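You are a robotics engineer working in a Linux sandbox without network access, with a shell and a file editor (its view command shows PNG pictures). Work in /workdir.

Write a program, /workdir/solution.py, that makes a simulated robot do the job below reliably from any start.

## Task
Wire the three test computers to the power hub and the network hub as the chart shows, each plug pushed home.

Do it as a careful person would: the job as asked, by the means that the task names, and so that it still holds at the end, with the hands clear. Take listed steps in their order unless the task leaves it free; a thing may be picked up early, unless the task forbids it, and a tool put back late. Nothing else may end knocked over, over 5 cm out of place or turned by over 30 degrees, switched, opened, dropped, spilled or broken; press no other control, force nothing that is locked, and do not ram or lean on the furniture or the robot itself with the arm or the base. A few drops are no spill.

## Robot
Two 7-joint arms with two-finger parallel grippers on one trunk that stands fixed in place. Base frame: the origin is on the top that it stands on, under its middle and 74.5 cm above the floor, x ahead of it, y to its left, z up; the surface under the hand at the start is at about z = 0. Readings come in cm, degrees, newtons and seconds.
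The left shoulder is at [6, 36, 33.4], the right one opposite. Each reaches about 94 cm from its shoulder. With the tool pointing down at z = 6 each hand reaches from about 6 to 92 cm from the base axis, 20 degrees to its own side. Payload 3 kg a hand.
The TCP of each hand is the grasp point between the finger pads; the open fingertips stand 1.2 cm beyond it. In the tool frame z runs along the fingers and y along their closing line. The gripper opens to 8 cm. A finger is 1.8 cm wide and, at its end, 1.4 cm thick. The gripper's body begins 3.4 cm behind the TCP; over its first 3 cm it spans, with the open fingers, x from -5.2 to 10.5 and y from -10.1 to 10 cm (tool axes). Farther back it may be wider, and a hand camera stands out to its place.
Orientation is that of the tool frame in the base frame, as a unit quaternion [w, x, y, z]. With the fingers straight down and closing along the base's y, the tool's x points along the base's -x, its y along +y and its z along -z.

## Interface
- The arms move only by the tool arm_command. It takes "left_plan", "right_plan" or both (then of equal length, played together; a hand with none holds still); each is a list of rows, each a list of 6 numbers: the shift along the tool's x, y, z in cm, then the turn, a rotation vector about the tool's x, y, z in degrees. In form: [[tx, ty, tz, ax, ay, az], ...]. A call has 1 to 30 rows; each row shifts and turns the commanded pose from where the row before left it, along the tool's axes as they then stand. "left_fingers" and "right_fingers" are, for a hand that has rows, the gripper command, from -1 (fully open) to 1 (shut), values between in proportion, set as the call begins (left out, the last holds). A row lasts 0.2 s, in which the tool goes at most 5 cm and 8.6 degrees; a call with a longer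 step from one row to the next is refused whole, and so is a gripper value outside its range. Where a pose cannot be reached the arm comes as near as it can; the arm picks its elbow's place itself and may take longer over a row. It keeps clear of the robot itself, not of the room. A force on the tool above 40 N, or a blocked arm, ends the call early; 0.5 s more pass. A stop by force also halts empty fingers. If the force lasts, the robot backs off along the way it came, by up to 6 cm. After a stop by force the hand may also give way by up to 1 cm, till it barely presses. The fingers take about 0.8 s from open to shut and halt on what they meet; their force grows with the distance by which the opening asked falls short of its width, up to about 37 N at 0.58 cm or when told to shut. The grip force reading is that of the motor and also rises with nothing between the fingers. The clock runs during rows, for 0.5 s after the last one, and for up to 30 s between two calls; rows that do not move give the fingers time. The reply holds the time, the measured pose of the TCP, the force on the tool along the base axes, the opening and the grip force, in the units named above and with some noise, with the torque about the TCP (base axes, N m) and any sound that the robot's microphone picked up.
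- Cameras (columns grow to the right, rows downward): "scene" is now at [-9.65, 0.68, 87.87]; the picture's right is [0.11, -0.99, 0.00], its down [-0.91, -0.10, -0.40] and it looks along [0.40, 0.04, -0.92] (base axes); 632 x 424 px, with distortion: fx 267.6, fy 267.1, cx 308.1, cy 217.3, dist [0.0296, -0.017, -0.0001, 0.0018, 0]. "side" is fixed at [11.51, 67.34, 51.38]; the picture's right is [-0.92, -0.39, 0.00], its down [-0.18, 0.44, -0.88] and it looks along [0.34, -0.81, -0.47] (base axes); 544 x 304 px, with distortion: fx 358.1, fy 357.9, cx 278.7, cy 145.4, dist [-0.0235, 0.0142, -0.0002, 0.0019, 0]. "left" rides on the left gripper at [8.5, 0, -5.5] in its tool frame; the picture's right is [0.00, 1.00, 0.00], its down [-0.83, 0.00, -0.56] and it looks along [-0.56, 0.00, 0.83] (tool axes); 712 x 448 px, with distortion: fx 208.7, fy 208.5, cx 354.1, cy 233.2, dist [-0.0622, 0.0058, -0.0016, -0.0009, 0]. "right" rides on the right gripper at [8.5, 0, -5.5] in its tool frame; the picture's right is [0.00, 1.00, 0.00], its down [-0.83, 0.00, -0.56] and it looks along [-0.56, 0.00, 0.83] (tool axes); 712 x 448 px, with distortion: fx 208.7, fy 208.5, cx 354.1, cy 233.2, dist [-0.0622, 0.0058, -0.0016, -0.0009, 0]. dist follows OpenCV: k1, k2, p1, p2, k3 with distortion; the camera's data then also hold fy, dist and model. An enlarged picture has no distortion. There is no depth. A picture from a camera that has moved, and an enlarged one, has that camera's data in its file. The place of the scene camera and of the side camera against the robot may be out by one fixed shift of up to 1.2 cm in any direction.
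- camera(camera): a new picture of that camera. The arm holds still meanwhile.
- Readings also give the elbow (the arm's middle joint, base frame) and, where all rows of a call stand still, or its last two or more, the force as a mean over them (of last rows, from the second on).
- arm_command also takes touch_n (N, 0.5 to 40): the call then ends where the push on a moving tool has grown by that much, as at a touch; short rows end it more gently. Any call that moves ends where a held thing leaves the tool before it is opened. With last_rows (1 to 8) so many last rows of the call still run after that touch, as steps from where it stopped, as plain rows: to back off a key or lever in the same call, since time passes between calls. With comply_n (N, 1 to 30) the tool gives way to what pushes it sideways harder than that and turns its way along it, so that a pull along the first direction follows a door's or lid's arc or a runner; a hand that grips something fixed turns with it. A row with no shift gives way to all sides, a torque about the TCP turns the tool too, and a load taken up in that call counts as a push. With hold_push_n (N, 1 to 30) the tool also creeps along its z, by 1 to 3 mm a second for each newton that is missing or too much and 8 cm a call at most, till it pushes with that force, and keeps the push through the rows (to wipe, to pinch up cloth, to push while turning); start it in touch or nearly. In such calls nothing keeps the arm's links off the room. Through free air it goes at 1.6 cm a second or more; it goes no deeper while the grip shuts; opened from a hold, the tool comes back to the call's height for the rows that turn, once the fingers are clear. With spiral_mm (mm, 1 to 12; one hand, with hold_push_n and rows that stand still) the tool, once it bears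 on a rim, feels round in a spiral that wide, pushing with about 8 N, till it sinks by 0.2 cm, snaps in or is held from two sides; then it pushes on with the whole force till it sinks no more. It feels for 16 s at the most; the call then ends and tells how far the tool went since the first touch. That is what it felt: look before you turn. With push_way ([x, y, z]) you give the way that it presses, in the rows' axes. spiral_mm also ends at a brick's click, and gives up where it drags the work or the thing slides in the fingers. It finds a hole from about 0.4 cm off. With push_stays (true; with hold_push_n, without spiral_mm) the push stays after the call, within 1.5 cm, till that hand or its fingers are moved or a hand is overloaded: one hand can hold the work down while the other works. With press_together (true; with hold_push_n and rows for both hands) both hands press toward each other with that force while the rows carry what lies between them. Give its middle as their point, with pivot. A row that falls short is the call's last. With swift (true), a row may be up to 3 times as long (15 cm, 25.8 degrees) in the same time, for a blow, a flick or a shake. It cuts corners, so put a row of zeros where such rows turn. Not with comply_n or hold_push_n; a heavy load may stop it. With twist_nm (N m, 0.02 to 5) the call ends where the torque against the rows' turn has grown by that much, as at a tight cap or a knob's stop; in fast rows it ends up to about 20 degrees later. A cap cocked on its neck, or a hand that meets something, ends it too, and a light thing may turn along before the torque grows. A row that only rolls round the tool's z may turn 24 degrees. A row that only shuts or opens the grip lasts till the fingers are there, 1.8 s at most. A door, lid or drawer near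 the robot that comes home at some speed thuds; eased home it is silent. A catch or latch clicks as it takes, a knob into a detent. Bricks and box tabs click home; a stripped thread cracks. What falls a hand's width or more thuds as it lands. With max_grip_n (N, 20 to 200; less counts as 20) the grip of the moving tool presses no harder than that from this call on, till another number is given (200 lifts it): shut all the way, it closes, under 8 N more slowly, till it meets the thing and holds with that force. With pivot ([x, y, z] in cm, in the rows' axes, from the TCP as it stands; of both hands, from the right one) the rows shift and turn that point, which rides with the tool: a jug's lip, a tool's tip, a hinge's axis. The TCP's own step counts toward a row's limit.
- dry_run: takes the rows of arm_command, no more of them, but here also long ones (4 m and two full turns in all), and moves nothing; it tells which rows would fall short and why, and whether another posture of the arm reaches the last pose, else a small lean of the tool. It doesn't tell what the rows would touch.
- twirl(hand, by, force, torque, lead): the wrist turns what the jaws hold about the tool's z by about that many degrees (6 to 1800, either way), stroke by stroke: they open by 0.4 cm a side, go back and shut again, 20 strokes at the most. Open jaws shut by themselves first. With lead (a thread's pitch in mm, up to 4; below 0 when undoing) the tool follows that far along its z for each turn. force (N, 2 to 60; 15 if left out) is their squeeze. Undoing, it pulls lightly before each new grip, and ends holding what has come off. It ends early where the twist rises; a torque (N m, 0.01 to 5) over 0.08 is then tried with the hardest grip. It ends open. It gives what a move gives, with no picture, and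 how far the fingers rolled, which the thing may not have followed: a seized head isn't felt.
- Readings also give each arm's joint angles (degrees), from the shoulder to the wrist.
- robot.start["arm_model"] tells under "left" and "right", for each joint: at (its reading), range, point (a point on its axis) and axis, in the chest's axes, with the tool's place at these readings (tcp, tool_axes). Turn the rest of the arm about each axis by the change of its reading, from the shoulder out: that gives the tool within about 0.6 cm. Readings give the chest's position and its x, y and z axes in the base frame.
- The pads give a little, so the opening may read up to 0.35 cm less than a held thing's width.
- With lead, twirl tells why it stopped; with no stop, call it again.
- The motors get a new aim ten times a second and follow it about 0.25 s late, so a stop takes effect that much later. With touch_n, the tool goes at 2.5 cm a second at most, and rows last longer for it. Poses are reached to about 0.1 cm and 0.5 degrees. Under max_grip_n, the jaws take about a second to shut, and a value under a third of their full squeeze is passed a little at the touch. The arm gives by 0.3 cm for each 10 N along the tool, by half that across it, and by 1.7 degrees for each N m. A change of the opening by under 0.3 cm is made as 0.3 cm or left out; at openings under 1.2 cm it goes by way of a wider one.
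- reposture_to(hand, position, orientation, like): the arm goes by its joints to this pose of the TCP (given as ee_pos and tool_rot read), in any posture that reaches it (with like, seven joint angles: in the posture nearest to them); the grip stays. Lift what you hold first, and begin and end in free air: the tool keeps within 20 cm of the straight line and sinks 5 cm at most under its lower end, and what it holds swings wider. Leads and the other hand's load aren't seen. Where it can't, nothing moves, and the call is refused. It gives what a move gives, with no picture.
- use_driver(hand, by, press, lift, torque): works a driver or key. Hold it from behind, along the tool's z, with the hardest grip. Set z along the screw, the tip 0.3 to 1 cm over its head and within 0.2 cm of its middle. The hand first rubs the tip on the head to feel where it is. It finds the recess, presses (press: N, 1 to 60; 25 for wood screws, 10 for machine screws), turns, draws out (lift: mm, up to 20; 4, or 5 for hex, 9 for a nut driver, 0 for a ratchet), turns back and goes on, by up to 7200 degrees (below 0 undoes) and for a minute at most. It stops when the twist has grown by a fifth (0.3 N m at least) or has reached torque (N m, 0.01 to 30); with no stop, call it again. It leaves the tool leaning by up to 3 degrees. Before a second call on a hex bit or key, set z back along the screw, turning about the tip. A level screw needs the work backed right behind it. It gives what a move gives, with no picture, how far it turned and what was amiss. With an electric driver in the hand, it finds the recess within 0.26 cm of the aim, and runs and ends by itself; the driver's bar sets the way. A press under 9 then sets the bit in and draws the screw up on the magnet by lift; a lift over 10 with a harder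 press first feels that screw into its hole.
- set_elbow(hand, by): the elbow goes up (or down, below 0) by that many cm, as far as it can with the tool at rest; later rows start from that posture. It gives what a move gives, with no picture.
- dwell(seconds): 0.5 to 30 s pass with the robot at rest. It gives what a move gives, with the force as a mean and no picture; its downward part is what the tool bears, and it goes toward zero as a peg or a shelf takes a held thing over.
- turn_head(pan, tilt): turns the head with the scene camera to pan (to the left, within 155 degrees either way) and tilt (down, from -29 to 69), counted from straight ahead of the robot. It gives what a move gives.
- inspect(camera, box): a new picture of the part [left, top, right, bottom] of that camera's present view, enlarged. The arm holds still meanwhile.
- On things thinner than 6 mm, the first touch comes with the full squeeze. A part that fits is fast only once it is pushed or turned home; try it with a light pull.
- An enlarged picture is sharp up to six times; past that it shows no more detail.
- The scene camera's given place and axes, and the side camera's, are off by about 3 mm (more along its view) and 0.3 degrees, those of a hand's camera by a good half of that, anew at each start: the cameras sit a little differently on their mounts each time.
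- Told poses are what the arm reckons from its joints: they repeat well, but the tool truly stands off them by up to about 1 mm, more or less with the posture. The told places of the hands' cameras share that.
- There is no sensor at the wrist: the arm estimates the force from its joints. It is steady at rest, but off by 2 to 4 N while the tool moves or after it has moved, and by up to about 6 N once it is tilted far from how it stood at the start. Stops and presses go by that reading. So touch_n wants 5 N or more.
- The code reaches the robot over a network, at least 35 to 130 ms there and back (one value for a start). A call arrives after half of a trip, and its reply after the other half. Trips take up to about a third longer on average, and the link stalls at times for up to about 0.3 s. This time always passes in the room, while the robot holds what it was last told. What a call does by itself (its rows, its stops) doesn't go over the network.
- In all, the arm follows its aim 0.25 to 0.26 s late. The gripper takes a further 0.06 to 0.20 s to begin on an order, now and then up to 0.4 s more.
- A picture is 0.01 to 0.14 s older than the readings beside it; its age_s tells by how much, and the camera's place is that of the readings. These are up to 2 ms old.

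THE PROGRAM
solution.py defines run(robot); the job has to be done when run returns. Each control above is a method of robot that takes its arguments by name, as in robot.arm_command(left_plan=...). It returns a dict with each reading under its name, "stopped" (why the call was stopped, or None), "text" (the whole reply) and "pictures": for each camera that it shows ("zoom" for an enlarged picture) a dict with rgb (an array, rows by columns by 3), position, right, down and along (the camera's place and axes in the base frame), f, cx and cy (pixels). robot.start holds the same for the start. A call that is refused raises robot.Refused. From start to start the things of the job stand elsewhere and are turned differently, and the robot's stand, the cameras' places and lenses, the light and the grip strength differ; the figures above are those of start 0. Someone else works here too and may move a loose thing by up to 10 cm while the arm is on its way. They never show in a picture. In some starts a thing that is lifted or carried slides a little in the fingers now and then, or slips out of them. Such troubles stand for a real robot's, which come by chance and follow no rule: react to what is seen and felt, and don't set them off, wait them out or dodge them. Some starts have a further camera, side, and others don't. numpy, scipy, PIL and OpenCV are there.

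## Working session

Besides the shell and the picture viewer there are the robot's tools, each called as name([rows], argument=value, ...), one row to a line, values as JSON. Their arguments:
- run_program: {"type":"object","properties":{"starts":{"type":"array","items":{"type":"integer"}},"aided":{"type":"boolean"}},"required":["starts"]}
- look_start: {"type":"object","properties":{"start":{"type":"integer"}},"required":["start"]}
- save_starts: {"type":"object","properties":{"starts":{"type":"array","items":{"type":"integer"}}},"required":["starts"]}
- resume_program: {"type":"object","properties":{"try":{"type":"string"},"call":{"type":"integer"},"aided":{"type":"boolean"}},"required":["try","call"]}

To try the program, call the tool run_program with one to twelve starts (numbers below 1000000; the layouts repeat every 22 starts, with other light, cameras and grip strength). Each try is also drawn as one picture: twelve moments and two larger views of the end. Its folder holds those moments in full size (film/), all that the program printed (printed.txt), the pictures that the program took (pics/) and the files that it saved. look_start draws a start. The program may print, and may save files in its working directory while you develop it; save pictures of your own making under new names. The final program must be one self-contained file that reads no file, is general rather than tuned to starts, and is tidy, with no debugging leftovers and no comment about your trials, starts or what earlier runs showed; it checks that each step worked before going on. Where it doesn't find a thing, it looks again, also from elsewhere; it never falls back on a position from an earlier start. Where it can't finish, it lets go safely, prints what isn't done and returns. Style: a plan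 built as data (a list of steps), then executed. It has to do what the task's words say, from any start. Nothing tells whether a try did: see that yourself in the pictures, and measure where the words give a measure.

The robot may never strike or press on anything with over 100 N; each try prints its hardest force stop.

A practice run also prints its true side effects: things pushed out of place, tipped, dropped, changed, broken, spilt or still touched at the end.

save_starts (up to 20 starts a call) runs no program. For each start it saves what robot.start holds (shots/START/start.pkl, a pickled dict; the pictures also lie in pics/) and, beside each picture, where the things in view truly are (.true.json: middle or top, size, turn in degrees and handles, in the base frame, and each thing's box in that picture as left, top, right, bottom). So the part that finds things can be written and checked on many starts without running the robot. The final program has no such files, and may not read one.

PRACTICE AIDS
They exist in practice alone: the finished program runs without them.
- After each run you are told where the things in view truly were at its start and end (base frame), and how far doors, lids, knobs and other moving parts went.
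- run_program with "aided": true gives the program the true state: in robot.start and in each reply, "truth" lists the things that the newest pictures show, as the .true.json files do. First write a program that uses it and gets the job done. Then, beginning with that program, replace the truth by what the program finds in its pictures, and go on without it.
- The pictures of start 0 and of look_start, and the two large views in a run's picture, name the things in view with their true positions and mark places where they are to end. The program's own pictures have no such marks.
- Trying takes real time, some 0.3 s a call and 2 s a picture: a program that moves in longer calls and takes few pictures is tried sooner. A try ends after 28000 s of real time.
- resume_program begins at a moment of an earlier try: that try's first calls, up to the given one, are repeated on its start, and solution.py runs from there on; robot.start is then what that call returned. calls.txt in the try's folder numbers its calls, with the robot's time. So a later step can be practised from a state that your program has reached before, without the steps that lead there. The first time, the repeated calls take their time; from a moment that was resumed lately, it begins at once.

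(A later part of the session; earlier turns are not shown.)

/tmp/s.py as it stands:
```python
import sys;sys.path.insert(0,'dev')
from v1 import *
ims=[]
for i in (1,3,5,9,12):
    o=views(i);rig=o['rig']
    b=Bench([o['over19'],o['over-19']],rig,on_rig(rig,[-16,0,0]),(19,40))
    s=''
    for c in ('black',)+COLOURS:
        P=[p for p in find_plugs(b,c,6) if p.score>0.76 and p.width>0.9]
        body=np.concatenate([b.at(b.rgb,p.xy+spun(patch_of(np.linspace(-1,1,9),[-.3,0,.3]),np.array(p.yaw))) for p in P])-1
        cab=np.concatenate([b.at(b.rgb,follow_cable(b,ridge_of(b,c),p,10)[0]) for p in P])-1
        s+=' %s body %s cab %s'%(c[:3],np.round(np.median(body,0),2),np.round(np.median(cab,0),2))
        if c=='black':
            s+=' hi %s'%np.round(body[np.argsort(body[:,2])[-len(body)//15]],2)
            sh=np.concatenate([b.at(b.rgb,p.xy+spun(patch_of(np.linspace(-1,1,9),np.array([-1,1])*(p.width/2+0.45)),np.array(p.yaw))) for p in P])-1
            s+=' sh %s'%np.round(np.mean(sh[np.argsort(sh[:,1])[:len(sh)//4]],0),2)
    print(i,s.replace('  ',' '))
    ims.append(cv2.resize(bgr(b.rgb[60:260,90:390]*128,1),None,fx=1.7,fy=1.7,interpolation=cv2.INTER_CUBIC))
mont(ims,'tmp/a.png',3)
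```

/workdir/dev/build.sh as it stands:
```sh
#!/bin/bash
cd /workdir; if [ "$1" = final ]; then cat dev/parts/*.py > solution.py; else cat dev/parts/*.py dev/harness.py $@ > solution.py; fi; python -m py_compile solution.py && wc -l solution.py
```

```bash
cd /workdir && cat dev/parts/45_arm.py dev/parts/50_grasp.py dev/parts/70_hand.py
```

```text
# ------------------------------------------------------------------ the arms

WRIST, FLANGE = 8.8, 20.7


def steps_between(poses, stride, degrees):
    """The poses on straight lines through given ones, at most a stride and so many degrees apart."""
    points = []
    for last, pose in zip(poses, poses[1:]):
        turning = np.linalg.norm(np.subtract(pose[1:], last[1:]))
        count = int(np.ceil(max(np.linalg.norm(pose.place - last.place) / stride, turning / degrees, 1e-6)))
        points += [last.toward(pose, k / count) for k in range(1, count + 1)]
    return points


class Arm:
    """A model of an arm, which foretells how its joints go: each step is the least that moves the tool as told."""

    MARGINS = np.array([6.0, 6.0, 6.0, 3.5, 8.0, 8.0, 8.0])

    def __init__(self, start, name):
        model, chest = start["arm_model"][name], np.array(start["chest axes"], float)
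        self.side = 1.0 if name == "left" else -1.0
        self.points = start["chest position"] + np.array(model["point"]) @ chest
        self.hinges, self.tool = unit(np.array(model["axis"]) @ chest), (np.array(model["tool_axes"]) @ chest).T
        self.tcp, self.shoulder = start["chest position"] + np.array(model["tcp"]) @ chest, self.points[1]
        self.at, self.range = np.array(model["at"]), np.array(model["range"]).T

    def frames(self, joints):
        """The tool's place and axes, and a point on each joint's axis with its direction."""
        turns = Rotation.from_rotvec(self.hinges * (joints - self.at)[:, None], degrees=True).as_matrix()
        axes, origin, points, hinges = np.eye(3), np.zeros(3), [], []
        for point, hinge, spin in zip(self.points, self.hinges, turns):
            points.append(origin + axes @ point)
            hinges.append(axes @ hinge)
            axes = axes @ spin
            origin = points[-1] - axes @ point
        return origin + axes @ self.tcp, axes @ self.tool, np.array(points), np.array(hinges)

    def follow(self, joints, poses):
        """The joint angles, step by step, along straight lines through poses."""
        course = [np.asarray(joints, float)]
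        for pose in steps_between(poses, 2.0, 4.0) + [poses[-1]]:
            tcp, axes, points, hinges = self.frames(course[-1])
            effect = np.vstack([np.cross(hinges, tcp - points).T / 100, hinges.T])
            miss = np.append((pose.place - tcp) / 100, np.cross(axes.T, pose.axes.T).sum(0) / 2)
            course.append(course[-1] + np.degrees(effect.T @ np.linalg.solve(effect @ effect.T + 1e-5 * np.eye(6), miss)))
        return np.array(course)

    def within_range(self, course):
        """Whether a course keeps off the stops and the stretched elbow, and has no sudden swing."""
        low, high = np.minimum(self.range[0] + self.MARGINS, course[0]), np.maximum(self.range[1] - self.MARGINS, course[0])
        return bool(((course >= low) & (course <= high)).all() and course[:, 3].min() > 55
                    and np.abs(np.diff(course, axis=0)).max() < 25)

    def may_reach(self, pose):
        """A quick test that rules out what is plainly too near, too far or turned too far."""
        flange = pose.place - FLANGE * pose.axes[:, 2] - self.shoulder
        span = np.linalg.norm(flange - WRIST * unit(at_height(flange, 0.0)))
        return 22.5 < span < 70 and -205 < self.side * (pose.yaw - yaw_of(flange)) < 115

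    def upright(self, pose, joints):
        """Joint angles like the given ones, but with the elbow over the line from the shoulder to the hand."""
        bearing = yaw_of(pose.place - FLANGE * pose.axes[:, 2] - self.shoulder)
        return [-self.side * bearing, joints[1], 0.0, joints[3], 0.0, joints[5], self.side * (pose.yaw - bearing)]


# ------------------------------------------------------------------ where the hand fits

FINGER, TRAVEL_Z, SWEEP_LIFT = 1.45, 7.4, 1.22
HEAD_POST = np.array([-10.0, 0.0])


def block(xs, ys, zs):
    return np.array(list(itertools.product(xs, ys, zs)), float)


HAND_UNDERSIDE = np.concatenate([block([-2.15, 0.0, 2.15], np.linspace(-10.3, 10.3, 21), [-3.4]),
                                 block([-2.15, 2.15], np.linspace(-10.3, 10.3, 11), [-5.5]),
                                 block([-5.4, -4.1, -2.9], [-1.9, 0.0, 1.9], [-4.4, -6.0]),
                                 block([7.5, 9.6], [-1.7, 0.0, 1.7], [-5.1]), block([11.0], [-1.7, 1.7], [-7.0])])
FINGER_OUTLINE = np.concatenate([block([-0.9, 0.9], [0.0, FINGER], [1.2, 0.3, -0.5, -1.0]),
                                 block([-1.05, 1.05], [2.7], [-2.1])])


class Room:
    """What a hand has to keep clear of, and where its arm can go next, or after it has passed through some poses."""

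    def __init__(self, hand, seated, via=()):
        self.rig, self.arm, self.seats = hand.rig, hand.arm, [socket.y for socket in seated]
        self.joints, self.pose = hand.joints, hand.aim
        if via:
            self.joints, self.pose = self.arm.follow(self.joints, [self.pose, *via])[-1], via[-1]

    def top(self, points):
        """The height to keep above: over the rig, its rail, the plugs in it, and what stands beside the work."""
        x, y, _ = np.moveaxis(in_rig(self.rig, points), -1, 0)
        top = np.where(np.abs(y) > 45, np.inf, np.where(np.abs(y) > 36, 3.6, 0.0))
        top = np.maximum(top, 2.4 * ((x > -1.0) & (np.abs(y) < RIG_HALF + 3)))
        for seat in self.seats:
            top = np.maximum(top, 5.0 * ((x > -BODY - RELIEF - 0.4) & (np.abs(y - seat) < 1.1)))
        return np.maximum(top, (BOX_TOP + 0.25) * ((x > -0.35) & (np.abs(y) < RIG_HALF + 0.4)))

    def clears(self, pose, opening):
        axes, finger = pose.axes, FINGER_OUTLINE + [0, opening / 2, 0]
        points = pose.place + np.concatenate([HAND_UNDERSIDE, finger, finger * [1, -1, 1]]) @ axes.T
        return bool((points[:, 2] > self.top(points)).all() and points[:len(HAND_UNDERSIDE), 2].min() > 1.5
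                    and abs(in_rig(self.rig, pose.place - FLANGE * axes[:, 2])[1]) < 39)

    def admits(self, pose, opening):
        return self.arm.may_reach(pose) and self.clears(pose, opening)

    def passes(self, *poses):
        """Whether the arm can go through poses clear of its joints' stops, the head's post and the side wall."""
        course = self.arm.follow(self.joints, [self.pose, *poses])
        elbows = np.array([self.arm.frames(joints)[2][3] for joints in course[::2]])
        return (self.arm.within_range(course) and in_rig(self.rig, elbows)[:, 1].min() > -37.5
                and np.linalg.norm(elbows[:, :2] - HEAD_POST, axis=1).min() > 17)


class Clutter:
    """All that lies round a plug and its half of the lead: rigid is the other plugs, soft is the cables."""

    def __init__(self, bench, plug):
        self.bench = bench
        forward = heading(plug.yaw)[:2]
        width = max(plug.width, SHAPES[plug.kind].width) + 0.45
        width += 0.9 * abs((plug.xy - bench.eye[:2]) @ heading(plug.yaw + 90)[:2]) / bench.eye[2]
        own = np.maximum(bench.stroke(plug.xy + np.outer([-1.1, 1.7], forward), width),
                         bench.stroke(np.concatenate([[plug.xy], plug.cable[:32]]), 0.9))
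        tip = bench.stroke(plug.xy + np.outer([1.5, 2.1], forward), width)
        lying = np.maximum(bench.maps[plug.colour] * (1 - own), bench.others(plug.colour) * (1 - tip))
        self.rigid = np.zeros_like(own)
        for other in bench.plugs:
            if other.score > 0.55 and other.width > 0.8 and np.linalg.norm(other.xy - plug.xy) > 0.9:
                self.rigid = np.maximum(self.rigid, self.outline(other))
        self.soft = (smoothstep(lying, 0.35, 0.7) * (1 - self.rigid)).astype(np.float32)

    def outline(self, plug):
        shape = SHAPES[plug.kind]
        front, half = BODY / 2 + shape.tip, shape.width / 2
        corners = np.array([[front, half], [front, -half], [-1.3, -half], [-1.9, 0.0], [-1.3, half]])
        corners = np.round(self.bench.pixels(plug.xy + spun(corners, np.array(plug.yaw)))).astype(np.int32)
        return cv2.fillPoly(np.zeros(self.bench.seen.shape, np.float32), [corners], 1.0)

    def area(self, image, xy, yaw, xs, ys):
        """How many square cm of a map lie in a pair of strips, one on each side of a heading."""
        across = np.linspace(*ys, max(int((ys[1] - ys[0]) / 0.15), 2))
        grid = patch_of(np.linspace(*xs, int((xs[1] - xs[0]) / 0.2)), np.concatenate([across, -across]))
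        share = self.bench.at(image, np.asarray(xy)[..., None, :] + spun(grid, np.array(yaw))).mean(-1)
        return 2 * (xs[1] - xs[0]) * (ys[1] - ys[0]) * share

    def hindrance(self, xy, yaw, opening):
        """How much is in the way of fingers that come down either side of a point."""
        inner, outer = opening / 2, opening / 2 + FINGER
        strips = ((self.rigid, 25.0, (0.0, outer + 0.15)), (self.rigid, 1.0, (outer, outer + 0.6)),
                  (self.soft, 1.8, (0.0, inner)), (self.soft, 0.7, (inner, outer + 0.1)))
        return sum(weight * self.area(image, xy, yaw, (-1.15, 1.0), ys) for image, weight, ys in strips)


# ------------------------------------------------------------------ taking a plug

Hold = namedtuple("Hold", "behind xy yaw width most_skew most_lift")
Grasp = namedtuple("Grasp", "pose opening behind backward direct cost lift entry leave")
BODY_GRIPS, PITCHES, ROLLS = (0.0, 0.7), (4, 12, 20, -4, -10, -16, -22, -30), (0, 5, 10)


def roll_lift(roll, opening):
    """How much higher rolled fingers take a plug, since the lower one has to stay off the bench."""
    return (opening / 2 + FINGER - 0.7) * abs(np.sin(np.radians(roll)))


def finger_pose(xy, yaw, pitch, roll=0.0, opening=0.0):
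    """The pose with the fingertips just off the bench and their pads either side of a point."""
    lean = np.radians(pitch)
    above = 1.2 * np.cos(lean) + 0.87 * abs(np.sin(lean)) - 0.43 + roll_lift(roll, opening)
    axis = at_height(xy, 0.55 + 0.7 * abs(np.sin(np.radians(roll))))
    return Pose(axis + turn(yaw, 0.0, roll) @ [-0.15 - 0.95 * np.tan(lean), 0.0, above], yaw, pitch, roll)


def pushing_pose(rig, socket, pitch, behind, depth, tilt=0.0):
    """The pose that puts the tip of a plug, held so far behind its middle, so deep into a socket."""
    shape = SHAPES[socket.kind]
    to_tip = [behind + BODY / 2 + shape.tip, 0.0, shape.height / 2] - finger_pose(np.zeros(2), 0.0, pitch).place
    return Pose(on_rig(rig, [depth, socket.y, 0.0]) - turn(rig[3], tilt) @ to_tip, rig[3], pitch + tilt)


def retreat(rig, pose):
    """The way up from the work to where the hand may turn and travel freely."""
    return pose.at(TRAVEL_Z + 2), Pose(at_height(pose.place + 2 * heading(rig[3]), 20.0), pose.yaw, -10.0)


def holds_on(plug, kind):
    """The places at which the fingers can take a plug: its body, its relief and the cable behind it."""
    forward, width = heading(plug.yaw)[:2], max(plug.width, SHAPES[kind].width)
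    most_skew, most_lift = {"patch": (30.0, 0.45), "flat": (24.0, 0.33), "round": (24.0, 0.2)}[kind]
    holds = [Hold(behind, plug.xy - behind * forward, plug.yaw, width, most_skew, most_lift) for behind in BODY_GRIPS]
    holds.append(Hold(TAIL + 0.2, plug.xy - (TAIL + 0.2) * forward, plug.yaw, 0.7, 30.0, 0.17))
    return holds + [Hold(TAIL + 0.5 * k, plug.cable[k], yaw_of(plug.cable[k - 2] - plug.cable[k + 2]), CABLE, 36.0, 0.0)
                    for k in (2, 4, 6, 9, 12, 16, 20) if k < len(plug.cable) - 2]


def choose_entry(clutter, room, xy, pose, opening):
    """Where shut fingers come down beside the cables that cross a point, to sweep them aside; None if none do."""
    if clutter.area(clutter.soft, xy, pose.yaw, (-1.4, 1.2), (0.0, opening / 2 + 0.6)) < 0.04:
        return None
    offsets = patch_of(*[np.arange(-4.5, 4.6, 0.3)] * 2)
    shifts = spun(offsets, np.array(pose.yaw))
    costs = (4 * clutter.area(clutter.soft, xy + shifts, pose.yaw, (-1.25, 1.1), (0.0, FINGER + 0.15))
             + 0.15 * np.linalg.norm(offsets, axis=1) + 0.15 * np.maximum(-offsets[:, 0], 0))
    entries = (pose.moved([*shift, SWEEP_LIFT]) for shift in shifts[np.argsort(costs)])
    return next((entry for entry in entries if room.admits(entry, 0.0)), None)


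def choose_leave(clutter, room, plug, pose, opening):
    """The low pose to which a plug is drawn back, out from under cables, before it is lifted; None if it lies open."""
    if clutter.area(clutter.soft, plug.xy, plug.yaw, (-1.4, 3.0), (0.0, 1.6)) < 0.04:
        return None
    leave = pose.moved(0.5 * UP - 3.0 * heading(plug.yaw))
    return leave if room.admits(leave, opening) else None


def choose_grasp(bench, room, plug, socket, failures):
    """The best way to take a plug: by its body, ready for its socket, or else anywhere that lets it be moved."""
    clutter, shape = Clutter(bench, plug), SHAPES[socket.kind]
    ready = {(behind, pitch) for behind, pitch in itertools.product(BODY_GRIPS, PITCHES)
             if all(room.admits(pushing_pose(room.rig, socket, pitch, behind, depth), shape.width)
                    for depth in (-0.9, shape.tip))}
    options = []
    for hold in holds_on(plug, socket.kind):
        thin = hold.behind > TAIL
        trouble = 2.5 * sum(np.linalg.norm(hold.xy - failure) < 0.9 for failure in failures)
        trouble += 8 * thin * (1 - bench.at(bench.maps[plug.colour], hold.xy + patch_of(*[[-0.1, 0, 0.1]] * 2)).max())
        for skew, half_turns in itertools.product(np.linspace(-1, 1, 7) * hold.most_skew, (-2, -1, 0, 1, 2)):
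            yaw, backward = hold.yaw + skew + 180 * half_turns, half_turns % 2 == 1
            pitches = [pitch for pitch in PITCHES if room.arm.may_reach(finger_pose(hold.xy, yaw, pitch))]
            for play in (0.85, 0.55) if pitches else ():
                opening = hold.width / np.cos(np.radians(skew)) + 1.8 * abs(np.tan(np.radians(skew))) + play
                cost = (trouble + (skew / 24) ** 2 + 2 * (0.85 - play) + backward
                        + (1 + 2 * thin) * clutter.hindrance(hold.xy, yaw, opening))
                for pitch, roll in itertools.product(pitches, ROLLS):
                    direct, lift = (hold.behind, pitch) in ready and not backward, roll_lift(roll, opening)
                    if lift <= hold.most_lift:
                        total = (cost + 0.02 * abs(pitch - 4) + 3 * lift
                                 + (0.6 * hold.behind if direct else 3.5 + 0.25 * hold.behind))
                        roll *= -np.sign(wrap(yaw - room.rig[3]))
                        options.append((total, hold, (yaw, pitch, roll, opening), backward, direct, lift))
    barred = set()
    for cost, hold, angles, backward, direct, lift in sorted(options, key=lambda option: option[0]):
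        pose, opening = finger_pose(hold.xy, *angles), angles[-1]
        sort = (hold.behind // 3, pose.yaw // 15, pose.pitch, direct)
        if sort not in barred and room.clears(pose, opening):
            entry = choose_entry(clutter, room, hold.xy, pose, opening)
            leave = choose_leave(clutter, room, plug, pose, opening)
            path = [pose.at(TRAVEL_Z + 1), entry or pose, pose, leave or pose, (leave or pose).at(TRAVEL_Z)]
            if direct:
                before, home = (pushing_pose(room.rig, socket, pose.pitch, hold.behind, depth) for depth in (-1, 1.5))
                path += [before.at(TRAVEL_Z), before, home]
            if room.passes(*path, *retreat(room.rig, path[-1])):
                return Grasp(pose, opening, hold.behind, backward, direct, float(cost), lift, entry, leave)
            barred.add(sort)
    return None


def choose_rest(bench, room, plug, grasp, side, failures):
    """The pose at which to let go so that a plug lies free, turned toward the rig, on that side of its other end."""
    rig, clutter = bench.rig, Clutter(bench, plug)
    here, other = (in_rig(rig, at_height(xy, 0.0))[:2] for xy in (grasp.pose.place, plug.partner.xy))
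    spots = patch_of(np.arange(-20.0, -9.9, 1.0), np.arange(-30.0, 29.1, 1.0))
    xy = rig[:2] + spots @ turn(rig[3])[:2, :2].T
    gap, trail = side * (spots[:, 1] - other[1]), (-2.0 - max(grasp.behind, 3), -2.0)
    askew, options = wrap(grasp.pose.yaw + 180 * grasp.backward - rig[3]), []
    for share in (0.0, 0.3, 0.6, 1.0):
        yaw, back = rig[3] + share * askew, grasp.behind * heading(share * askew)[:2]
        stretch = np.linalg.norm(spots - back - other + [TAIL, 0.0], axis=1) + grasp.behind
        costs = (2.5 * clutter.area(clutter.rigid, xy, yaw, (-2.5, 3.5), (0.0, 3.6))
                 + 0.6 * clutter.area(clutter.soft, xy, yaw, (-2.0, 3.0), (0.0, 2.8))
                 + clutter.area(clutter.rigid + 0.3 * clutter.soft, xy, yaw, trail, (0.0, 2.2))
                 + 0.2 * np.linalg.norm(spots - back - here, axis=1) + 0.15 * np.abs(spots[:, 0] + 12)
                 + 0.02 * abs(share * askew) + 0.5 * np.maximum(4 - gap, 0) + 0.08 * np.maximum(gap - 12, 0)
                 + 2.0 * np.maximum(stretch - 27, 0)
                 + sum(3.0 * (np.linalg.norm(xy - place, axis=1) < 2.5) for place in failures))
        options += [(cost, spot - grasp.behind * heading(yaw)[:2], grasp.pose.yaw - (1 - share) * askew)
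                    for cost, spot in zip(costs, xy)]
    rests = (finger_pose(spot, yaw, grasp.pose.pitch) for _, spot, yaw in sorted(options, key=lambda option: option[0]))
    rests = itertools.islice((rest for rest in rests if room.admits(rest, 2.5)), 150)
    return next((rest for rest in rests if room.passes(rest.at(4.0), rest, *retreat(rig, rest))), None)


# ------------------------------------------------------------------ the hands

STILL = [0.0] * 6


class Hand:
    """One hand: keeps the pose it was last told, moves it along straight lines and takes its pictures.

    rig is where the rig stands by this hand's own reckoning, shift how far its camera sits from its told place.
    """

    def __init__(self, robot, name, sounds):
        self.robot, self.name, self.arm = robot, name, Arm(robot.start, name)
        self.lens = robot.start["pictures"][name]
        self.rig, self.shift, self.sounds = None, np.zeros(3), sounds
        self.aim = Pose(None, 0.0, 0.0)
        self.read(robot.start)
        self.take_measured()

    def read(self, reply):
        w, x, y, z = reply[f"{self.name}_tool_rot"]
        self.tcp = np.array(reply[f"{self.name}_ee_pos"], float)
        self.axes = Rotation.from_quat([x, y, z, w]).as_matrix()
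        self.opening = float(reply[f"{self.name}_grip_width"])
        self.joints = np.array(reply[f"{self.name}_joint angles"], float)
        self.stopped = reply.get("stopped")
        self.listen(reply)

    def listen(self, reply):
        self.sounds += [sound for sound in str(reply.get("heard")).split(", ") if sound in ("snap", "pop")]

    def take_measured(self):
        """Takes the measured pose for the one last told."""
        yaw, roll, pitch = Rotation.from_matrix(self.axes @ TOOL_DOWN).as_euler("ZXY", degrees=True)
        self.aim, self.aim_axes = Pose(self.tcp, self.aim.yaw + wrap(yaw - self.aim.yaw), -pitch, roll), self.axes

    def command(self, rows, opening=None, **options):
        if opening is not None:
            options[f"{self.name}_fingers"] = float(np.clip(1 - opening / 4, -1, 1))
        self.read(self.robot.arm_command(**{f"{self.name}_plan": rows}, **options))

    def rows_to(self, points):
        rows, place, axes = [], self.aim.place, self.aim_axes
        for point in points:
            spin = Rotation.from_matrix(axes.T @ point.axes).as_rotvec(degrees=True)
            spin *= min(1.0, 8.4 / (np.linalg.norm(spin) + 1e-9))
            rows.append([float(v) for v in (*(axes.T @ (point.place - place)), *spin)])
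            place, axes = point.place, axes @ Rotation.from_rotvec(spin, degrees=True).as_matrix()
        return rows, axes

    def move(self, *poses, stride=4.0, rest=0, opening=None, loaded=False, **options):
        """Goes through poses in straight lines and tells whether it got to the last.

        A loaded hand gives way, so its measured pose says nothing about the one it was told.
        """
        points = steps_between([self.aim, *poses], stride, 6.5)
        for first in range(0, len(points), 27):
            part, start = points[first:first + 27], self.aim
            rows, axes = self.rows_to(part)
            self.command(rows + [STILL] * (rest if part[-1] is points[-1] else 0), opening, **options)
            self.aim, self.aim_axes = part[-1], axes
            if self.stopped:
                self.take_measured()
                if "on the row's line" in self.stopped and np.allclose(start[1:], part[-1][1:]) and len(poses) == 1:
                    way = unit(part[-1].place - start.place)
                    self.aim, self.aim_axes = start.moved(((self.tcp - start.place) @ way) * way), axes
                return False
        off = np.linalg.norm(self.tcp - self.aim.place)
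        skew = np.degrees(Rotation.from_matrix(self.axes.T @ self.aim_axes).magnitude())
        if not loaded and (off > (0.09 if rest else 0.4) or skew > (0.7 if rest else 2.0)):
            self.take_measured()
        return loaded or (off < 0.8 and skew < 4.0)

    def shift_by(self, offset, **options):
        return self.move(self.aim.moved(offset), **options)

    def rise_to(self, z, **options):
        return self.aim.place[2] >= z or self.move(self.aim.at(z), **options)

    def straighten(self):
        """Brings the elbow back over the line from the shoulder to the hand, from which it creeps away."""
        if abs(self.joints[2]) > 12:
            x, y, z, w = map(float, Rotation.from_matrix(self.aim_axes).as_quat())
            with contextlib.suppress(self.robot.Refused):
                self.read(self.robot.reposture_to(hand=self.name, position=self.aim.place.tolist(), orientation=[w, x, y, z],
                                                  like=list(map(float, self.arm.upright(self.aim, self.joints)))))
                self.take_measured()

    def park(self):
        """Goes up out of the other arm's way."""
        self.move(Pose(self.arm.shoulder + [40.0, 0.0, 40.0], 0.0, 30.0))

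    def set_fingers(self, opening):
        self.command([STILL] * 4, opening)

    def look(self, point, zoom):
        """A picture of the hand's camera, enlarged round a point."""
        right, down, along = CAMERA_AXES @ self.axes.T
        whole = View({**self.lens, "position": self.tcp + self.axes @ CAMERA_PLACE,
                      "right": right, "down": down, "along": along}, self.shift)
        half = whole.size / zoom / 2
        middle = np.clip(whole.project(point), half, whole.size - half)
        box = [int(round(v)) for v in (*(middle - half), *(middle + half))]
        reply = self.robot.inspect(camera=self.name, box=box)
        self.listen(reply)
        return View(reply["pictures"]["zoom"], self.shift)


def camera_pose(eye, yaw, pitch):
    """The hand's pose that puts its camera at a place."""
    pose = Pose(eye, yaw, pitch)
    return pose.moved(-pose.axes @ CAMERA_PLACE)
```

```bash
cd /workdir && cat dev/parts/80_job.py dev/harness.py
```

```text
# ------------------------------------------------------------------ the order of the wires

End = namedtuple("End", "plug socket trouble")


def side_of(wire, socket):
    """1 for the left socket of a wire, -1 for the right one."""
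    return np.sign(2 * socket.y - sum(end.y for end in wire.sockets))


def match_ends(rig, wire, lead):
    """The plugs of a loose lead with their sockets, and the trouble of moving each one first, least first.

    The first move should open the fold of the lead a little, and not cross the other end.
    """
    across = {plug: in_rig(rig, at_height(plug.xy, 0.0))[1] for plug in lead}
    if wire.colour == "black":
        pairs = zip(sorted(lead, key=lambda plug: -plug.width), sorted(wire.sockets, key=lambda socket: socket.kind))
    else:
        pairs = zip(sorted(lead, key=across.get), sorted(wire.sockets, key=lambda socket: socket.y))
    ends = []
    for plug, socket in pairs:
        gap = (socket.y - across[plug.partner]) * side_of(wire, socket)
        ends.append(End(plug, socket, 0.4 * max(3 - gap, 0) + 0.05 * max(gap - 10, 0) + 0.15 * max(gap - 24, 0)))
    return sorted(ends, key=lambda end: end.trouble)


def hanging_course(rig, wire):
    """Roughly where a wire will lie once both its plugs are in."""
    a, b = (socket.y for socket in wire.sockets)
    depth = np.sqrt(2 * (CABLE_LENGTH / np.pi) ** 2 - ((a - b) / 2) ** 2)
    angle = np.linspace(0, np.pi, 40)
    local = np.stack([-BODY - RELIEF - depth * np.sin(angle), (a + b) / 2 + (a - b) / 2 * np.cos(angle), 0 * angle], 1)
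    return on_rig(rig, local)[:, :2]


def in_the_way(course, lead):
    """How much a cable along a course would hinder taking the plugs of a lead."""
    return sum(smoothstep(np.linalg.norm(course - plug.xy, axis=1).min(), 3.6, 2.0) for plug in lead)


def hooking(rig, wire, ends):
    """How much a wire would be dragged aside by plugs that lie in its loop and belong outside it."""
    low, high = sorted(socket.y for socket in wire.sockets)
    inside = [end for end in ends if low - 1 < in_rig(rig, at_height(end.plug.xy, 0.0))[1] < high + 1]
    return sum((max(low - end.socket.y, end.socket.y - high, 0.0) / 8) ** 2 for end in inside)


def middle_of(lead):
    return (lead[0].xy + lead[1].xy) / 2


def order_wires(rig, wires, leads):
    """The wires in the order that leaves the fewest plugs under cables, each with where its lead lies."""
    ends = {(wire, lead): match_ends(rig, wire, lead) for wire in wires for lead in leads if wire.colour == lead[0].colour}
    before = {}
    for (wire, lead), (other, later) in itertools.permutations(ends, 2):
        lying = np.concatenate([plug.cable[:33] for plug in later] + [[plug.xy for plug in later]])
        before[(wire, lead), (other, later)] = (in_the_way(hanging_course(rig, wire), later) + 1.5 * in_the_way(lying, lead)
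                                                + hooking(rig, wire, ends[other, later]))

    def trouble(order):
        order = [item for item in order if item[1]]
        return sum(map(before.get, itertools.combinations(order, 2))) + sum(ends[item][0].trouble for item in order)

    shares = []
    for colour in sorted({wire.colour for wire in wires}):
        own = [wire for wire in wires if wire.colour == colour]
        found = ([lead for lead in leads if lead[0].colour == colour] + [None] * len(own))[:len(own)]
        shares.append([list(zip(own, share)) for share in itertools.permutations(found)])
    best = min((order for share in itertools.product(*shares) for order in itertools.permutations(sum(share, []))),
               key=trouble)
    return [(wire, lead and middle_of(lead)) for wire, lead in sorted(best, key=lambda item: item[1] is not None)]


# ------------------------------------------------------------------ the job

class Job:
    """The state of the work, and the steps that advance it; each step tells whether it worked.

    One hand works at a time while the other is parked. Each suits the side of the bench away from its shoulder.
    """

    VIEWPOINTS = ((-14.0, -1.0), (-9.0, 9.0), (-9.0, -9.0), (-17.0, 5.0))

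    def __init__(self, robot):
        self.robot, self.sounds = robot, []
        self.hands = [Hand(robot, name, self.sounds) for name in ("right", "left")]
        self.hand = self.wires = self.doubted = None
        self.seated, self.failures = {}, []

    @property
    def rig(self):
        return self.hand.rig

    @property
    def room(self):
        return Room(self.hand, self.seated)

    def over_rig(self, x, y, z, pitch=0.0):
        return Pose(at_height(on_rig(self.rig, [x, y, 0.0]), z), self.rig[3], pitch)

    def lookout(self, hand, viewpoint=0):
        """The pose from which a hand sees the whole bench in front of the rig."""
        x, y = self.VIEWPOINTS[viewpoint % len(self.VIEWPOINTS)]
        eye = at_height(on_rig(hand.rig, [x, y, 0.0]), 45.0)
        eye[1] = np.clip(eye[1], hand.arm.shoulder[1] - 54, hand.arm.shoulder[1] + 54)
        return camera_pose(eye, hand.rig[3], -25.0)

    def come_up(self, viewpoint=0):
        hand = self.hand
        low = [pose for pose in retreat(self.rig, hand.aim) if pose.place[2] > hand.aim.place[2]]
        hand.move(*low, self.lookout(hand, viewpoint), rest=1)
        hand.straighten()

    def use(self, hand):
        """Parks the working hand if it is the other one, and brings this one over the bench."""
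        if hand is not self.hand:
            if self.hand:
                self.come_up()
                self.hand.park()
            self.hand = hand
            self.come_up()

    # -------------------------------------------------------------- getting ready

    def find_rig(self):
        rig = spot_rig(View(self.robot.start["pictures"]["scene"]))
        for hand in self.hands:
            hand.park()
        for pan in (0.0, -30.0, 30.0):
            if rig is None:
                self.robot.turn_head(pan=pan, tilt=60.0)
                rig = spot_rig(View(self.robot.camera(camera="scene")["pictures"]["scene"]))
        for hand in self.hands:
            hand.rig = rig
        return rig is not None

    def measure_sockets(self):
        """Lets each hand measure the sockets for itself; one that can't takes no part in the work."""
        self.hands = [hand for hand in self.hands if self.calibrate(hand)]
        if self.hands:
            self.use(self.hands[-1])
        return bool(self.hands)

    def face_sockets(self, y, back, zoom, **fingers):
        """A picture of the sockets round a place in their row, or None where the arm doesn't get to."""
        for pitch in (0.0, -10.0, -20.0):
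            pose = self.over_rig(-back - 0.08 * pitch, y, 10.0, pitch)
            if self.hand.arm.may_reach(pose) and self.room.passes(pose, *retreat(self.rig, pose)):
                self.hand.move(pose, rest=2, **fingers)
                return self.hand.look(on_rig(self.rig, [0.0, y, 0.5]), zoom)
        return None

    def calibrate(self, hand):
        """Calibrates a hand's camera on its open fingers, then fits the rig to the rims of the sockets."""
        self.use(hand)
        middle = [socket for socket in SOCKETS.values() if abs(socket.y) < 11]
        for y, back in ((0.0, 3.0), (2.0, 4.5), (-3.0, 2.0), (4.0, 3.0)):
            view = self.face_sockets(y, back, 2.2, opening=8.0)
            shift = view and camera_shift(view, hand.opening)
            if shift is not None:
                hand.shift = shift
                view.eye = view.tcp + view.tool @ (CAMERA_PLACE + shift)
                rig, share = fit_rims([view], search_rims(view, self.rig, middle), middle, [1, 1, 1, 2])
                if share > 0.5:
                    views = [view, self.face_sockets(17.0, back, 3.0), self.face_sockets(-17.0, back, 3.0)]
                    rig, share = fit_rims(list(filter(None, views)), rig, list(SOCKETS.values()), [1, 1, 1, 2])
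                if share > 0.5:
                    hand.rig = rig
                    return True
        return False

    def read_wiring(self):
        for hand, (x, y, z) in itertools.product(self.hands[::-1], ((3, 0, 36), (0, 3, 33), (5, -3, 40), (-4, 0, 36))):
            pose = self.over_rig(x, y, z)
            if hand.arm.may_reach(pose):
                self.use(hand)
                hand.move(self.over_rig(-3.0, y, z), pose, rest=1)
                self.wires = read_chart(hand.look(on_rig(self.rig, [14.0, 0.0, 5.0]), 2.2), self.rig)
                if self.wires:
                    return True
        return False

    # -------------------------------------------------------------- looking

    def survey(self, viewpoint=0):
        """The map of the whole bench in front of the rig."""
        self.come_up(viewpoint)
        views = [self.hand.look(at_height(on_rig(self.rig, [-17.0, side, 0.0]), 0.0), 2.45) for side in (14.0, -14.0)]
        return Bench(views, self.rig, on_rig(self.rig, [-18.0, 0.0, 0.0]), (22.0, 42.0))

    def loose_leads(self, bench, colour):
        wires = [wire for wire in self.wires if wire.colour == colour and not self.joined(wire)]
        anchors = [socket for wire in wires for socket in wire.sockets if socket in self.seated]
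        return find_leads(bench, colour, len(wires), anchors, self.seated) if wires else []

    def joined(self, wire):
        return all(socket in self.seated for socket in wire.sockets)

    def close_pose(self, hand, plug):
        """The pose from which a hand best sees a plug from above, or None."""
        room, middle = Room(hand, self.seated, [self.lookout(hand)]), at_height(plug.xy - 1.5 * heading(plug.yaw)[:2], 21.0)
        away = unit(at_height(middle - hand.arm.shoulder, 0.0))
        options = sorted(itertools.product((0, 3, -3, 6, -6), (-25, -35, -12, 0), (0, 30, -30)),
                         key=lambda option: 0.3 * abs(option[0]) + 0.03 * abs(option[1] + 25) + 0.01 * abs(option[2]))
        poses = (camera_pose(middle + ahead * away, hand.rig[3] + yaw, pitch) for ahead, pitch, yaw in options)
        return next((pose for pose in poses if room.admits(pose, 8.0) and room.passes(pose)), None)

    def look_closely(self, pose, plug):
        """The map round a plug from above, and the plug on it; None for a plug that has gone."""
        middle = at_height(plug.xy - 1.5 * heading(plug.yaw)[:2], 0.0)
        self.hand.move(pose, rest=1)
        bench = Bench([self.hand.look(middle, 2.4)], self.rig, middle, (12.0, 14.0), 0.05)
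        return bench, refine_plug(bench, plug)

    # -------------------------------------------------------------- one wire

    def loose_ends(self, wire, leads, near):
        """The plugs that could go in next, each with its socket."""
        empty = [socket for socket in wire.sockets if socket not in self.seated]
        if len(empty) == 1:
            return [End(a, empty[0], 0.0) for a, b in leads if b.socket in wire.sockets]
        free = sorted((lead for lead in leads if not lead[1].socket),
                      key=lambda lead: 0 if near is None else np.linalg.norm(middle_of(lead) - near))
        return match_ends(self.rig, wire, free[0]) if free else []

    def choose_end(self, bench, ends):
        """Picks the end and the hand that suit best and looks closely; returns the end, its plug and the grasp."""
        options = []
        for end, hand in itertools.product(ends, self.hands):
            cramped = max(52 - np.linalg.norm(end.plug.xy - hand.arm.shoulder[:2]), 0.0)
            options.append((end.trouble + 0.03 * cramped + 0.4 * (hand is not self.hand), end, hand))
        ranked = []
        for trouble, end, hand in sorted(options, key=lambda option: option[0]):
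            pose = all(trouble < total for total, *_ in ranked) and self.close_pose(hand, end.plug)
            room = pose and Room(hand, self.seated, [self.lookout(hand), pose])
            grasp = room and choose_grasp(bench, room, end.plug, end.socket, self.failures)
            if grasp:
                ranked.append((trouble + grasp.cost, end, hand, pose))
        for _, end, hand, pose in sorted(ranked, key=lambda option: option[0]):
            self.use(hand)
            close, plug = self.look_closely(pose, end.plug)
            grasp = plug and choose_grasp(close, self.room, plug, end.socket, self.failures)
            if grasp:
                return end, plug, grasp
            self.come_up()
        return None

    def connect(self, wire, near):
        """Plugs in both ends of a wire, moving a plug to a better place first where it lies badly."""
        misses = 0
        for _ in range(10):
            self.check_after_pop()
            if self.joined(wire) or misses > len(self.VIEWPOINTS):
                break
            bench = self.survey(misses)
            choice = self.choose_end(bench, self.loose_ends(wire, self.loose_leads(bench, wire.colour), near))
            if not choice:
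                misses += 1
                continue
            end, plug, grasp = choice
            near = plug.partner.xy
            if not self.pick_up(plug, grasp):
                continue
            lift = self.hand.tcp[2] - grasp.pose.place[2] + grasp.lift
            fits = [socket for socket in sorted(wire.sockets, key=lambda socket: socket != end.socket)
                    if socket not in self.seated and grasp.direct
                    and abs(self.hand.opening + 0.07 - SHAPES[socket.kind].width) < 0.09]
            if grasp.leave:
                self.hand.move(grasp.leave, stride=0.6, touch_n=9.0)
            if fits and self.push_in(fits[0], grasp, lift):
                self.seated[fits[0]] = wire.colour
            else:
                self.failures += [] if grasp.direct else [plug.xy]
                rest = choose_rest(bench, self.room, end.plug, grasp, side_of(wire, end.socket), self.failures)
                self.put_down(rest or grasp.pose, 4.0 if grasp.behind > TAIL + 0.3 else TRAVEL_Z)
        return self.joined(wire)

    def pick_up(self, plug, grasp):
        """Takes hold as planned, and tells whether something of the right thickness is in the fingers."""
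        hand, pose, thin = self.hand, grasp.pose, grasp.behind > TAIL
        hand.move(pose.at(TRAVEL_Z + 1), opening=grasp.opening, rest=1)
        spot = at_height(pose.place, 0.5)
        if self.doubted is None or np.linalg.norm(plug.xy - self.doubted) > 0.5:
            if not still_there(Bench([hand.look(spot, 3.0)], self.rig, spot, (6.0, 6.0), 0.05), plug, grasp):
                self.doubted = plug.xy
                return False
        if grasp.entry:
            hand.move(grasp.entry.at(TRAVEL_Z), opening=0.0, rest=3)
            if hand.move(grasp.entry, stride=0.5, touch_n=9.0):
                hand.move(pose.moved(SWEEP_LIFT * UP), stride=0.4, touch_n=9.0)
            hand.set_fingers(grasp.opening)
        else:
            hand.move(pose.moved(3.8 * UP), stride=1.0)
        if not hand.stopped:
            hand.move(pose, stride=0.3, touch_n=9.0)
        if np.linalg.norm(hand.tcp - pose.place) < 0.45:
            hand.set_fingers(0.0)
            widest = 0.7 if thin else SHAPES["flat" if plug.colour == "black" else "patch"].width
            if (0.12 if thin else 0.7) < hand.opening < widest + 0.04:
                return True
            hand.set_fingers(grasp.opening)
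        self.failures.append(pose.place[:2])
        hand.rise_to(TRAVEL_Z, stride=1.0)
        return False

    def carry(self, pose, z=TRAVEL_Z):
        """Takes what the hand holds over the other cables to above a pose; tells whether it still holds it."""
        hand, width = self.hand, self.hand.opening
        hand.rise_to(z, stride=1.5)
        hand.move(pose.at(hand.aim.place[2]), stride=1.5, rest=1)
        return hand.opening > 0.6 * width

    def put_down(self, pose, z):
        hand = self.hand
        if hand.opening > 0.15 and self.carry(pose, z):
            hand.move(pose.moved(0.1 * UP), stride=0.5, touch_n=9.0)
        hand.set_fingers(hand.opening + 1.2)
        hand.rise_to(TRAVEL_Z, stride=2.0)

    def push_in(self, socket, grasp, lift):
        """Pushes the held plug home and lets go. A miss is felt round in a spiral, a jam is eased by tilting."""
        hand, shape, forward, offset = self.hand, SHAPES[socket.kind], heading(self.rig[3]), lift * UP

        def pose(depth, tilt=0.0):
            return pushing_pose(self.rig, socket, grasp.pose.pitch, grasp.behind, depth, tilt).moved(offset)

        def snapped():
            return self.sounds[heard:][-1:] == ["snap"]

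        if not self.carry(pose(-0.9)) or not hand.move(pose(-0.9), stride=0.5, touch_n=12.0):
            return False
        heard, width = len(self.sounds), hand.opening
        for tilt in (0.0, 6.0, -6.0, 12.0, -12.0):
            for _ in range(2):
                hand.move(pose(-0.7, tilt), stride=0.5, rest=2)
            hand.move(pose(shape.tip + 0.9, tilt), stride=0.2, touch_n=24.0, loaded=True)
            if not snapped():
                hand.shift_by(-0.1 * forward, loaded=True)
                hand.command([STILL] * 2, hold_push_n=25.0, spiral_mm=5.0, push_way=list(map(float, hand.axes.T @ forward)))
            if hand.stopped:
                hand.take_measured()
            if snapped():
                self.let_go(shape)
                return True
            miss = hand.tcp - pose(0.0, tilt).place
            depth = miss @ forward
            hand.shift_by(-(depth + 0.7) * forward, stride=0.4)
            if depth < 0.15 or hand.opening < 0.6 * width:
                break
            offset = offset + miss - depth * forward
        return False

    def let_go(self, shape):
        """Eases the push on a plug in its socket, opens just enough and rises."""
        hand, forward = self.hand, heading(self.rig[3])
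        hand.shift_by(((hand.tcp - hand.aim.place) @ forward) * forward, loaded=True)
        hand.set_fingers(shape.width + 0.45)
        hand.shift_by(4.0 * UP - 0.2 * forward, stride=1.0)

    # -------------------------------------------------------------- checking

    def press_home(self, socket):
        """Takes the plug in a socket and presses it home."""
        shape, forward = SHAPES[socket.kind], heading(self.rig[3])
        for hand, pitch in itertools.product(sorted(self.hands, key=lambda hand: hand is not self.hand), (4, -4, -10)):
            pose = pushing_pose(hand.rig, socket, pitch, 0.3, shape.tip)
            if Room(hand, self.seated, [self.lookout(hand)]).passes(pose.at(TRAVEL_Z + 2), pose):
                self.use(hand)
                hand.rise_to(TRAVEL_Z + 2)
                hand.move(pose.at(TRAVEL_Z + 2), opening=shape.width + 0.5, rest=2)
                if hand.move(pose, stride=0.3, touch_n=9.0):
                    hand.set_fingers(0.0)
                    if abs(hand.opening + 0.07 - shape.width) < 0.12:
                        hand.shift_by(1.4 * forward, stride=0.2, touch_n=20.0, loaded=True)
                return self.let_go(shape)

    def check_after_pop(self):
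        if "pop" in self.sounds:
            self.check_seats()

    def check_seats(self):
        """Looks which sockets have lost their plugs; if more were heard to come loose, presses all the others home."""
        pops, count = self.sounds.count("pop"), len(self.seated)
        self.sounds.clear()
        for y in (16.0, 0.0, -16.0):
            sockets = [socket for socket in self.seated if abs(socket.y - y) <= 8]
            for hand in sorted(self.hands, key=lambda hand: hand is not self.hand) if sockets else ():
                self.use(hand)
                hand.rise_to(TRAVEL_Z + 2)
                view = self.face_sockets(y, 3.0, 2.6, opening=8.0)
                if view:
                    for socket in sockets:
                        if stands_open(view, self.rig, socket):
                            del self.seated[socket]
                    break
        if count - len(self.seated) < pops:
            for socket in sorted(self.seated, key=lambda socket: socket.y):
                self.press_home(socket)

    # -------------------------------------------------------------- the end

    def plan_wiring(self):
        self.check_seats()
        if all(map(self.joined, self.wires)):
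            return []
        bench = self.survey()
        leads = [lead for colour in bench.maps for lead in self.loose_leads(bench, colour) if not lead[1].socket]
        return order_wires(self.rig, [wire for wire in self.wires if not self.joined(wire)], leads)

    def stand_clear(self):
        if self.hand:
            self.hand.set_fingers(max(self.hand.opening + 0.4, 1.9))
            self.come_up()


Step = namedtuple("Step", "what action arguments")


def run(robot):
    job = Job(robot)
    preparation = [Step("find the rig", job.find_rig, ()),
                   Step("measure the sockets", job.measure_sockets, ()),
                   Step("read the chart", job.read_wiring, ())]
    for step in preparation:
        if not step.action(*step.arguments):
            job.stand_clear()
            print(f"Nothing is wired: could not {step.what}.")
            return
    for _ in range(4):
        plan = [Step(f"join {wire.sockets[0].name} to {wire.sockets[1].name}", job.connect, (wire, near))
                for wire, near in job.plan_wiring()]
        if not plan:
            break
        for step in plan:
            step.action(*step.arguments)
    job.stand_clear()
    undone = [f"Not done: {a.name} to {b.name}." for _, (a, b) in job.wires if not {a, b} <= set(job.seated)]
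    print("\n".join(undone) or "All six leads are in as the chart shows.")


# ---- development harness
import pickle,time as _time
_LOG=open('log.txt','w');_N=[0];_S={'t':0,'truth':None,'n':0,'h':'right','q':{}}
def _f(x):
    if isinstance(x,Plug): return '<%s %s %s y%.0f s%.2f w%.2f%s>'%(x.colour,x.kind,np.round(x.xy,1),x.yaw,x.score,x.width,' @'+x.socket.name if x.socket else '')
    if isinstance(x,Grasp): return 'G(%s y%.0f p%.0f r%.0f o%.1f b%.1f%s%s c%.1f)'%(np.round(x.pose.place,1),*x.pose[1:],x.opening,x.behind,' back' if x.backward else '',' direct' if x.direct else '',x.cost)+(' in'+str(np.round((x.entry.place-x.pose.place)[:2],1)) if x.entry else '')+(' leave' if x.leave else '')
    if isinstance(x,Pose): return 'P(%s y%.0f p%.0f r%.0f)'%(np.round(x.place,1),*x[1:])
    if isinstance(x,Socket): return x.name
    if isinstance(x,Hand): return x.name
    if isinstance(x,Wire): return x.sockets[0].name+'-'+x.sockets[1].name
    if isinstance(x,Bench): return 'B%02d'%x.n
    if isinstance(x,(tuple,list)): return '('+' '.join(map(_f,x))+')'
    if isinstance(x,np.ndarray): return np.array2string(np.round(x,2),suppress_small=True)
    if isinstance(x,float): return '%.2f'%x
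    return str(x)
def log(*a): print(*map(_f,a),file=_LOG,flush=True)
class Spy:
    def __init__(s,r): s.r=r;s.start=r.start;s.Refused=r.Refused;s.n=0
    def __getattr__(s,n):
        def f(**k):
            o=getattr(s.r,n)(**k);s.n+=1;_S['n']=s.n
            h=_S['h']='left' if 'left_plan' in k or 'left' in (k.get('hand'),k.get('camera')) else 'right'
            if 'truth' in o: _S['truth']=o['truth']
            if h+'_wrist_force' not in o: return o
            _S['force']=o[h+'_wrist_force'];_S['torque']=o[h+'_ft_torque'];_S['t']=o['t'];p=np.array(o[h+'_ee_pos'])
            st=o.get('stopped')
            if st and not (o.get('heard')=='snap' and 'as was asked' in st): log('      stop#%d'%s.n,st.split('): ')[-1][:60].replace('the force on the tool changed by as much as was asked; the c','touch'),p)
            if 'spiral_mm' in k: log('      spiral#%d'%s.n,p)
            if o.get('heard'): log('      heard#%d'%s.n,o['heard'],p)
            if o['right_elbow'][1]<-44: log('      elbow',o['right_elbow'])
            return o
        return f
def _wrap(owner,name,args=lambda a:(),after=lambda a,r:(r,)):
    fn=getattr(owner,name) if owner else globals()[name]
    def g(*a,**k):
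        r=fn(*a,**k);log('  #%d'%_S['n'],name,*args(a),'->',*after(a,r));return r
    setattr(owner,name,g) if owner else globals().__setitem__(name,g)
_bi=Bench.__init__
def _keep(views): return [{**v.__dict__,'rgb':cv2.imencode('.png',v.rgb.astype(np.uint8))[1]} for v in views]
def _init(s,views,rig,middle,half,step=0.1):
    _bi(s,views,rig,middle,half,step);_N[0]+=1;s.n=_N[0]
    pickle.dump((_keep(views),rig,middle,half,step,_S['truth']),open('b%02d.pkl'%s.n,'wb'))
Bench.__init__=_init
_wrap(Job,'calibrate',lambda a:a[1:],lambda a,r:(r,a[1].rig,a[1].shift))
_wrap(Job,'plan_wiring')
_ce=Job.choose_end
def _ce2(s,*a):
    r=_ce(s,*a);log('  #%d'%_S['n'],*(('chosen',r[1],r[2],r[0].socket,s.hand) if r else ('choose_end -> None',)))
    if r and _S['truth']:
        T=[t for t in _S['truth'] if 'plug' in t['name'] and np.linalg.norm(np.array(t['centre'][:2])-r[1].xy)<1.2]
        if T: log('      truth',{k:v for k,v in T[0].items() if k not in('name','box','corners')})
    return r
Job.choose_end=_ce2
_mv=Hand.move
def _mv2(s,*poses,**k):
    q=s.arm.follow(s.joints,[s.aim,*poses])[-1];r=_mv(s,*poses,**k)
    e=np.linalg.norm(s.arm.frames(q)[2][3]-s.arm.frames(s.joints)[2][3])
    if not s.stopped and (e>3 or not r): log('      jump#%d'%_S['n'],r,e,np.round(q),np.round(s.joints),poses[-1])
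    return r
Hand.move=_mv2
_so=stands_open
def stands_open(view,rig,socket):
    x=fit_rims([view],rig,[socket],[0.03,0.03,0.03,0.01])[1]
    if x>0.3: log('      rim',socket,x)
    return _so(view,rig,socket)
_wrap(Job,'press_home',lambda a:a[1:])
_wrap(Job,'check_seats',lambda a:a[1:],lambda a,r:(len(a[0].seated),))
_wrap(Job,'loose_leads',lambda a:a[1:])
_wrap(Job,'look_closely')
_wrap(None,'choose_grasp',lambda a:(a[0],'L' if a[1].arm.side>0 else 'R'))
_wrap(None,'still_there',lambda a:a[:1])
_wrap(Job,'pick_up',after=lambda a,r:(r,a[0].hand.opening,a[0].hand.tcp[2]-a[2].pose.place[2]))
_wrap(Job,'put_down',lambda a:a[1:],lambda a,r:())
_wrap(Job,'push_in',lambda a:a[1:2])
_wrap(Job,'connect',lambda a:a[1:2],lambda a,r:(r,'t=%.0f cpu=%.0f'%(_S['t'],_time.process_time()),'\n'))
_run=run
def run(robot): _run(Spy(robot))
```

```bash
cd /workdir && dev/build.sh && cat dev/s.py dev/b.py dev/q.py
```

```text
1595 solution.py
import sys,re,glob
for pat in sys.argv[1:]:
  for d in sorted(glob.glob(f'/workdir/runs/{pat}*')):
    L=open(d+'/log.txt').read().split('\n');print('==',d.split('/')[-1],open(d+'/printed.txt').read().strip()[-200:].replace('\n',' '))
    n={'in':0,'sweep':0,'roll':0,'spiral':0};look='';t='';stops=[];sp=0
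    for l in L:
        s=re.sub(r'\s+',' ',l.strip()).replace('[ ','[').replace(' ]',']')
        if 'chosen' in s: look=s.split('chosen ')[1];stops=[];sp=0
        if 'touch [' in s: stops.append(s.split('touch ')[1].split()[-1].rstrip(']'))
        if 'pick_up' in s: n['sweep']+=' in[' in look;n['roll']+=not re.search(' r-?0 ',look)
        if 'spiral#' in s: n['spiral']+=1;sp+=1;continue
        if 'push_in' in s and 'True' in s:
            n['in']+=1
            if sp: print(' ',s.split()[0],'spirals',sp,'|',look)
        if 'connect' in s: t=s.split('-> ')[1]
        if re.search('pick_up -> False|put_down|push_in.*False|unroll',s): print(' ',s[:70],*stops[-1:],'|',look)
        elif re.search(r'pop|blocked|limit|connect.*False|press_home|elbow|jump|rim|None\)|thud|error|choose_end -> None|calibrate.*False|left the',s) and 'plan_wiring' not in s: print(' ',s[:170])
    print('  ',n,t)
import sys;sys.path.insert(0,'/workdir/dev')
from v1 import *
def bench(run,n):
    vs,rig,middle,half,step,truth=pickle.load(open(f'/workdir/runs/{run}/b{n:02d}.pkl','rb'))
    V=[]
    for e in vs:
        v=View.__new__(View);v.__dict__.update(e);v.rgb=cv2.imdecode(e['rgb'],1).astype(np.float32);V.append(v)
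    b=Bench(V,rig,middle,half,step);b.views=V;b.truth=truth;return b
def tag(im,s):
    cv2.putText(im,str(s),(5,18),0,0.6,(0,255,255),2);return im
if __name__=='__main__':
    run=sys.argv[1];ims=[]
    for a in sys.argv[2:]:
        n=int(a.rstrip('m'));b=bench(run,n)
        if a.endswith('m'): ims.append(tag(show(b),a))
        else:
            for v in b.views: ims.append(tag(cv2.rotate(bgr(v),cv2.ROTATE_180),a))
    mont(ims,'/workdir/tmp/a.png',2)
import sys,re;sys.path.insert(0,'/workdir/dev')
from b import *
# montage of the surveys of a run: q.py run first count [every]
run=sys.argv[1];first=int(sys.argv[2]);count=int(sys.argv[3])
L=open(f'/workdir/runs/{run}/log.txt').read().split('\n')
S=[];cur=None
for l in L:
    m=re.search(r'#(\d+) loose_leads B(\d+)',l)
    if m and (not S or S[-1][0]!=int(m[2])): S.append([int(m[2]),'#'+m[1],None])
    m=re.search(r'chosen <(\w+) \w+ \[\s*([-\d.]+)\s+([-\d.]+)\s*\] y(\S+).*G\(.* b(\S+)',l)
    if m and S: S[-1][2]=(float(m[2]),float(m[3]));S[-1][1]+=' b'+m[5]
    for k,t in (('pick_up -> False',' miss'),('put_down',' put'),('pop',' POP')):
        if k in l and S and 'seats' not in l: S[-1][1]+=t
    m=re.search('push_in (.*) -> (\w)',l)
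    if m: S[-1][1]+=' '+m[1].replace('NETWORK','N').replace('POWER','P')+('' if m[2]=='T' else ' FAIL')
ims=[]
for n,t,xy in S[first:first+count]:
    b=bench(run,n);rgb=b.rgb.copy()
    im=np.clip(rgb*np.array([95,125,150]),0,255).astype(np.uint8)[...,::-1].copy();im[~b.seen]=30
    if xy: cv2.circle(im,tuple(b.pixels(np.array(xy)).astype(int)),26,(0,255,0),1,cv2.LINE_AA)
    im=cv2.resize(im[25:335,90:770],None,fx=.68,fy=.68,interpolation=cv2.INTER_AREA)
    cv2.putText(im,f'B{n} {t}',(4,im.shape[0]-6),0,0.45,(255,255,255),1,cv2.LINE_AA);ims.append(im)
mont(ims,'/workdir/tmp/a.png',3);print(len(S))
```

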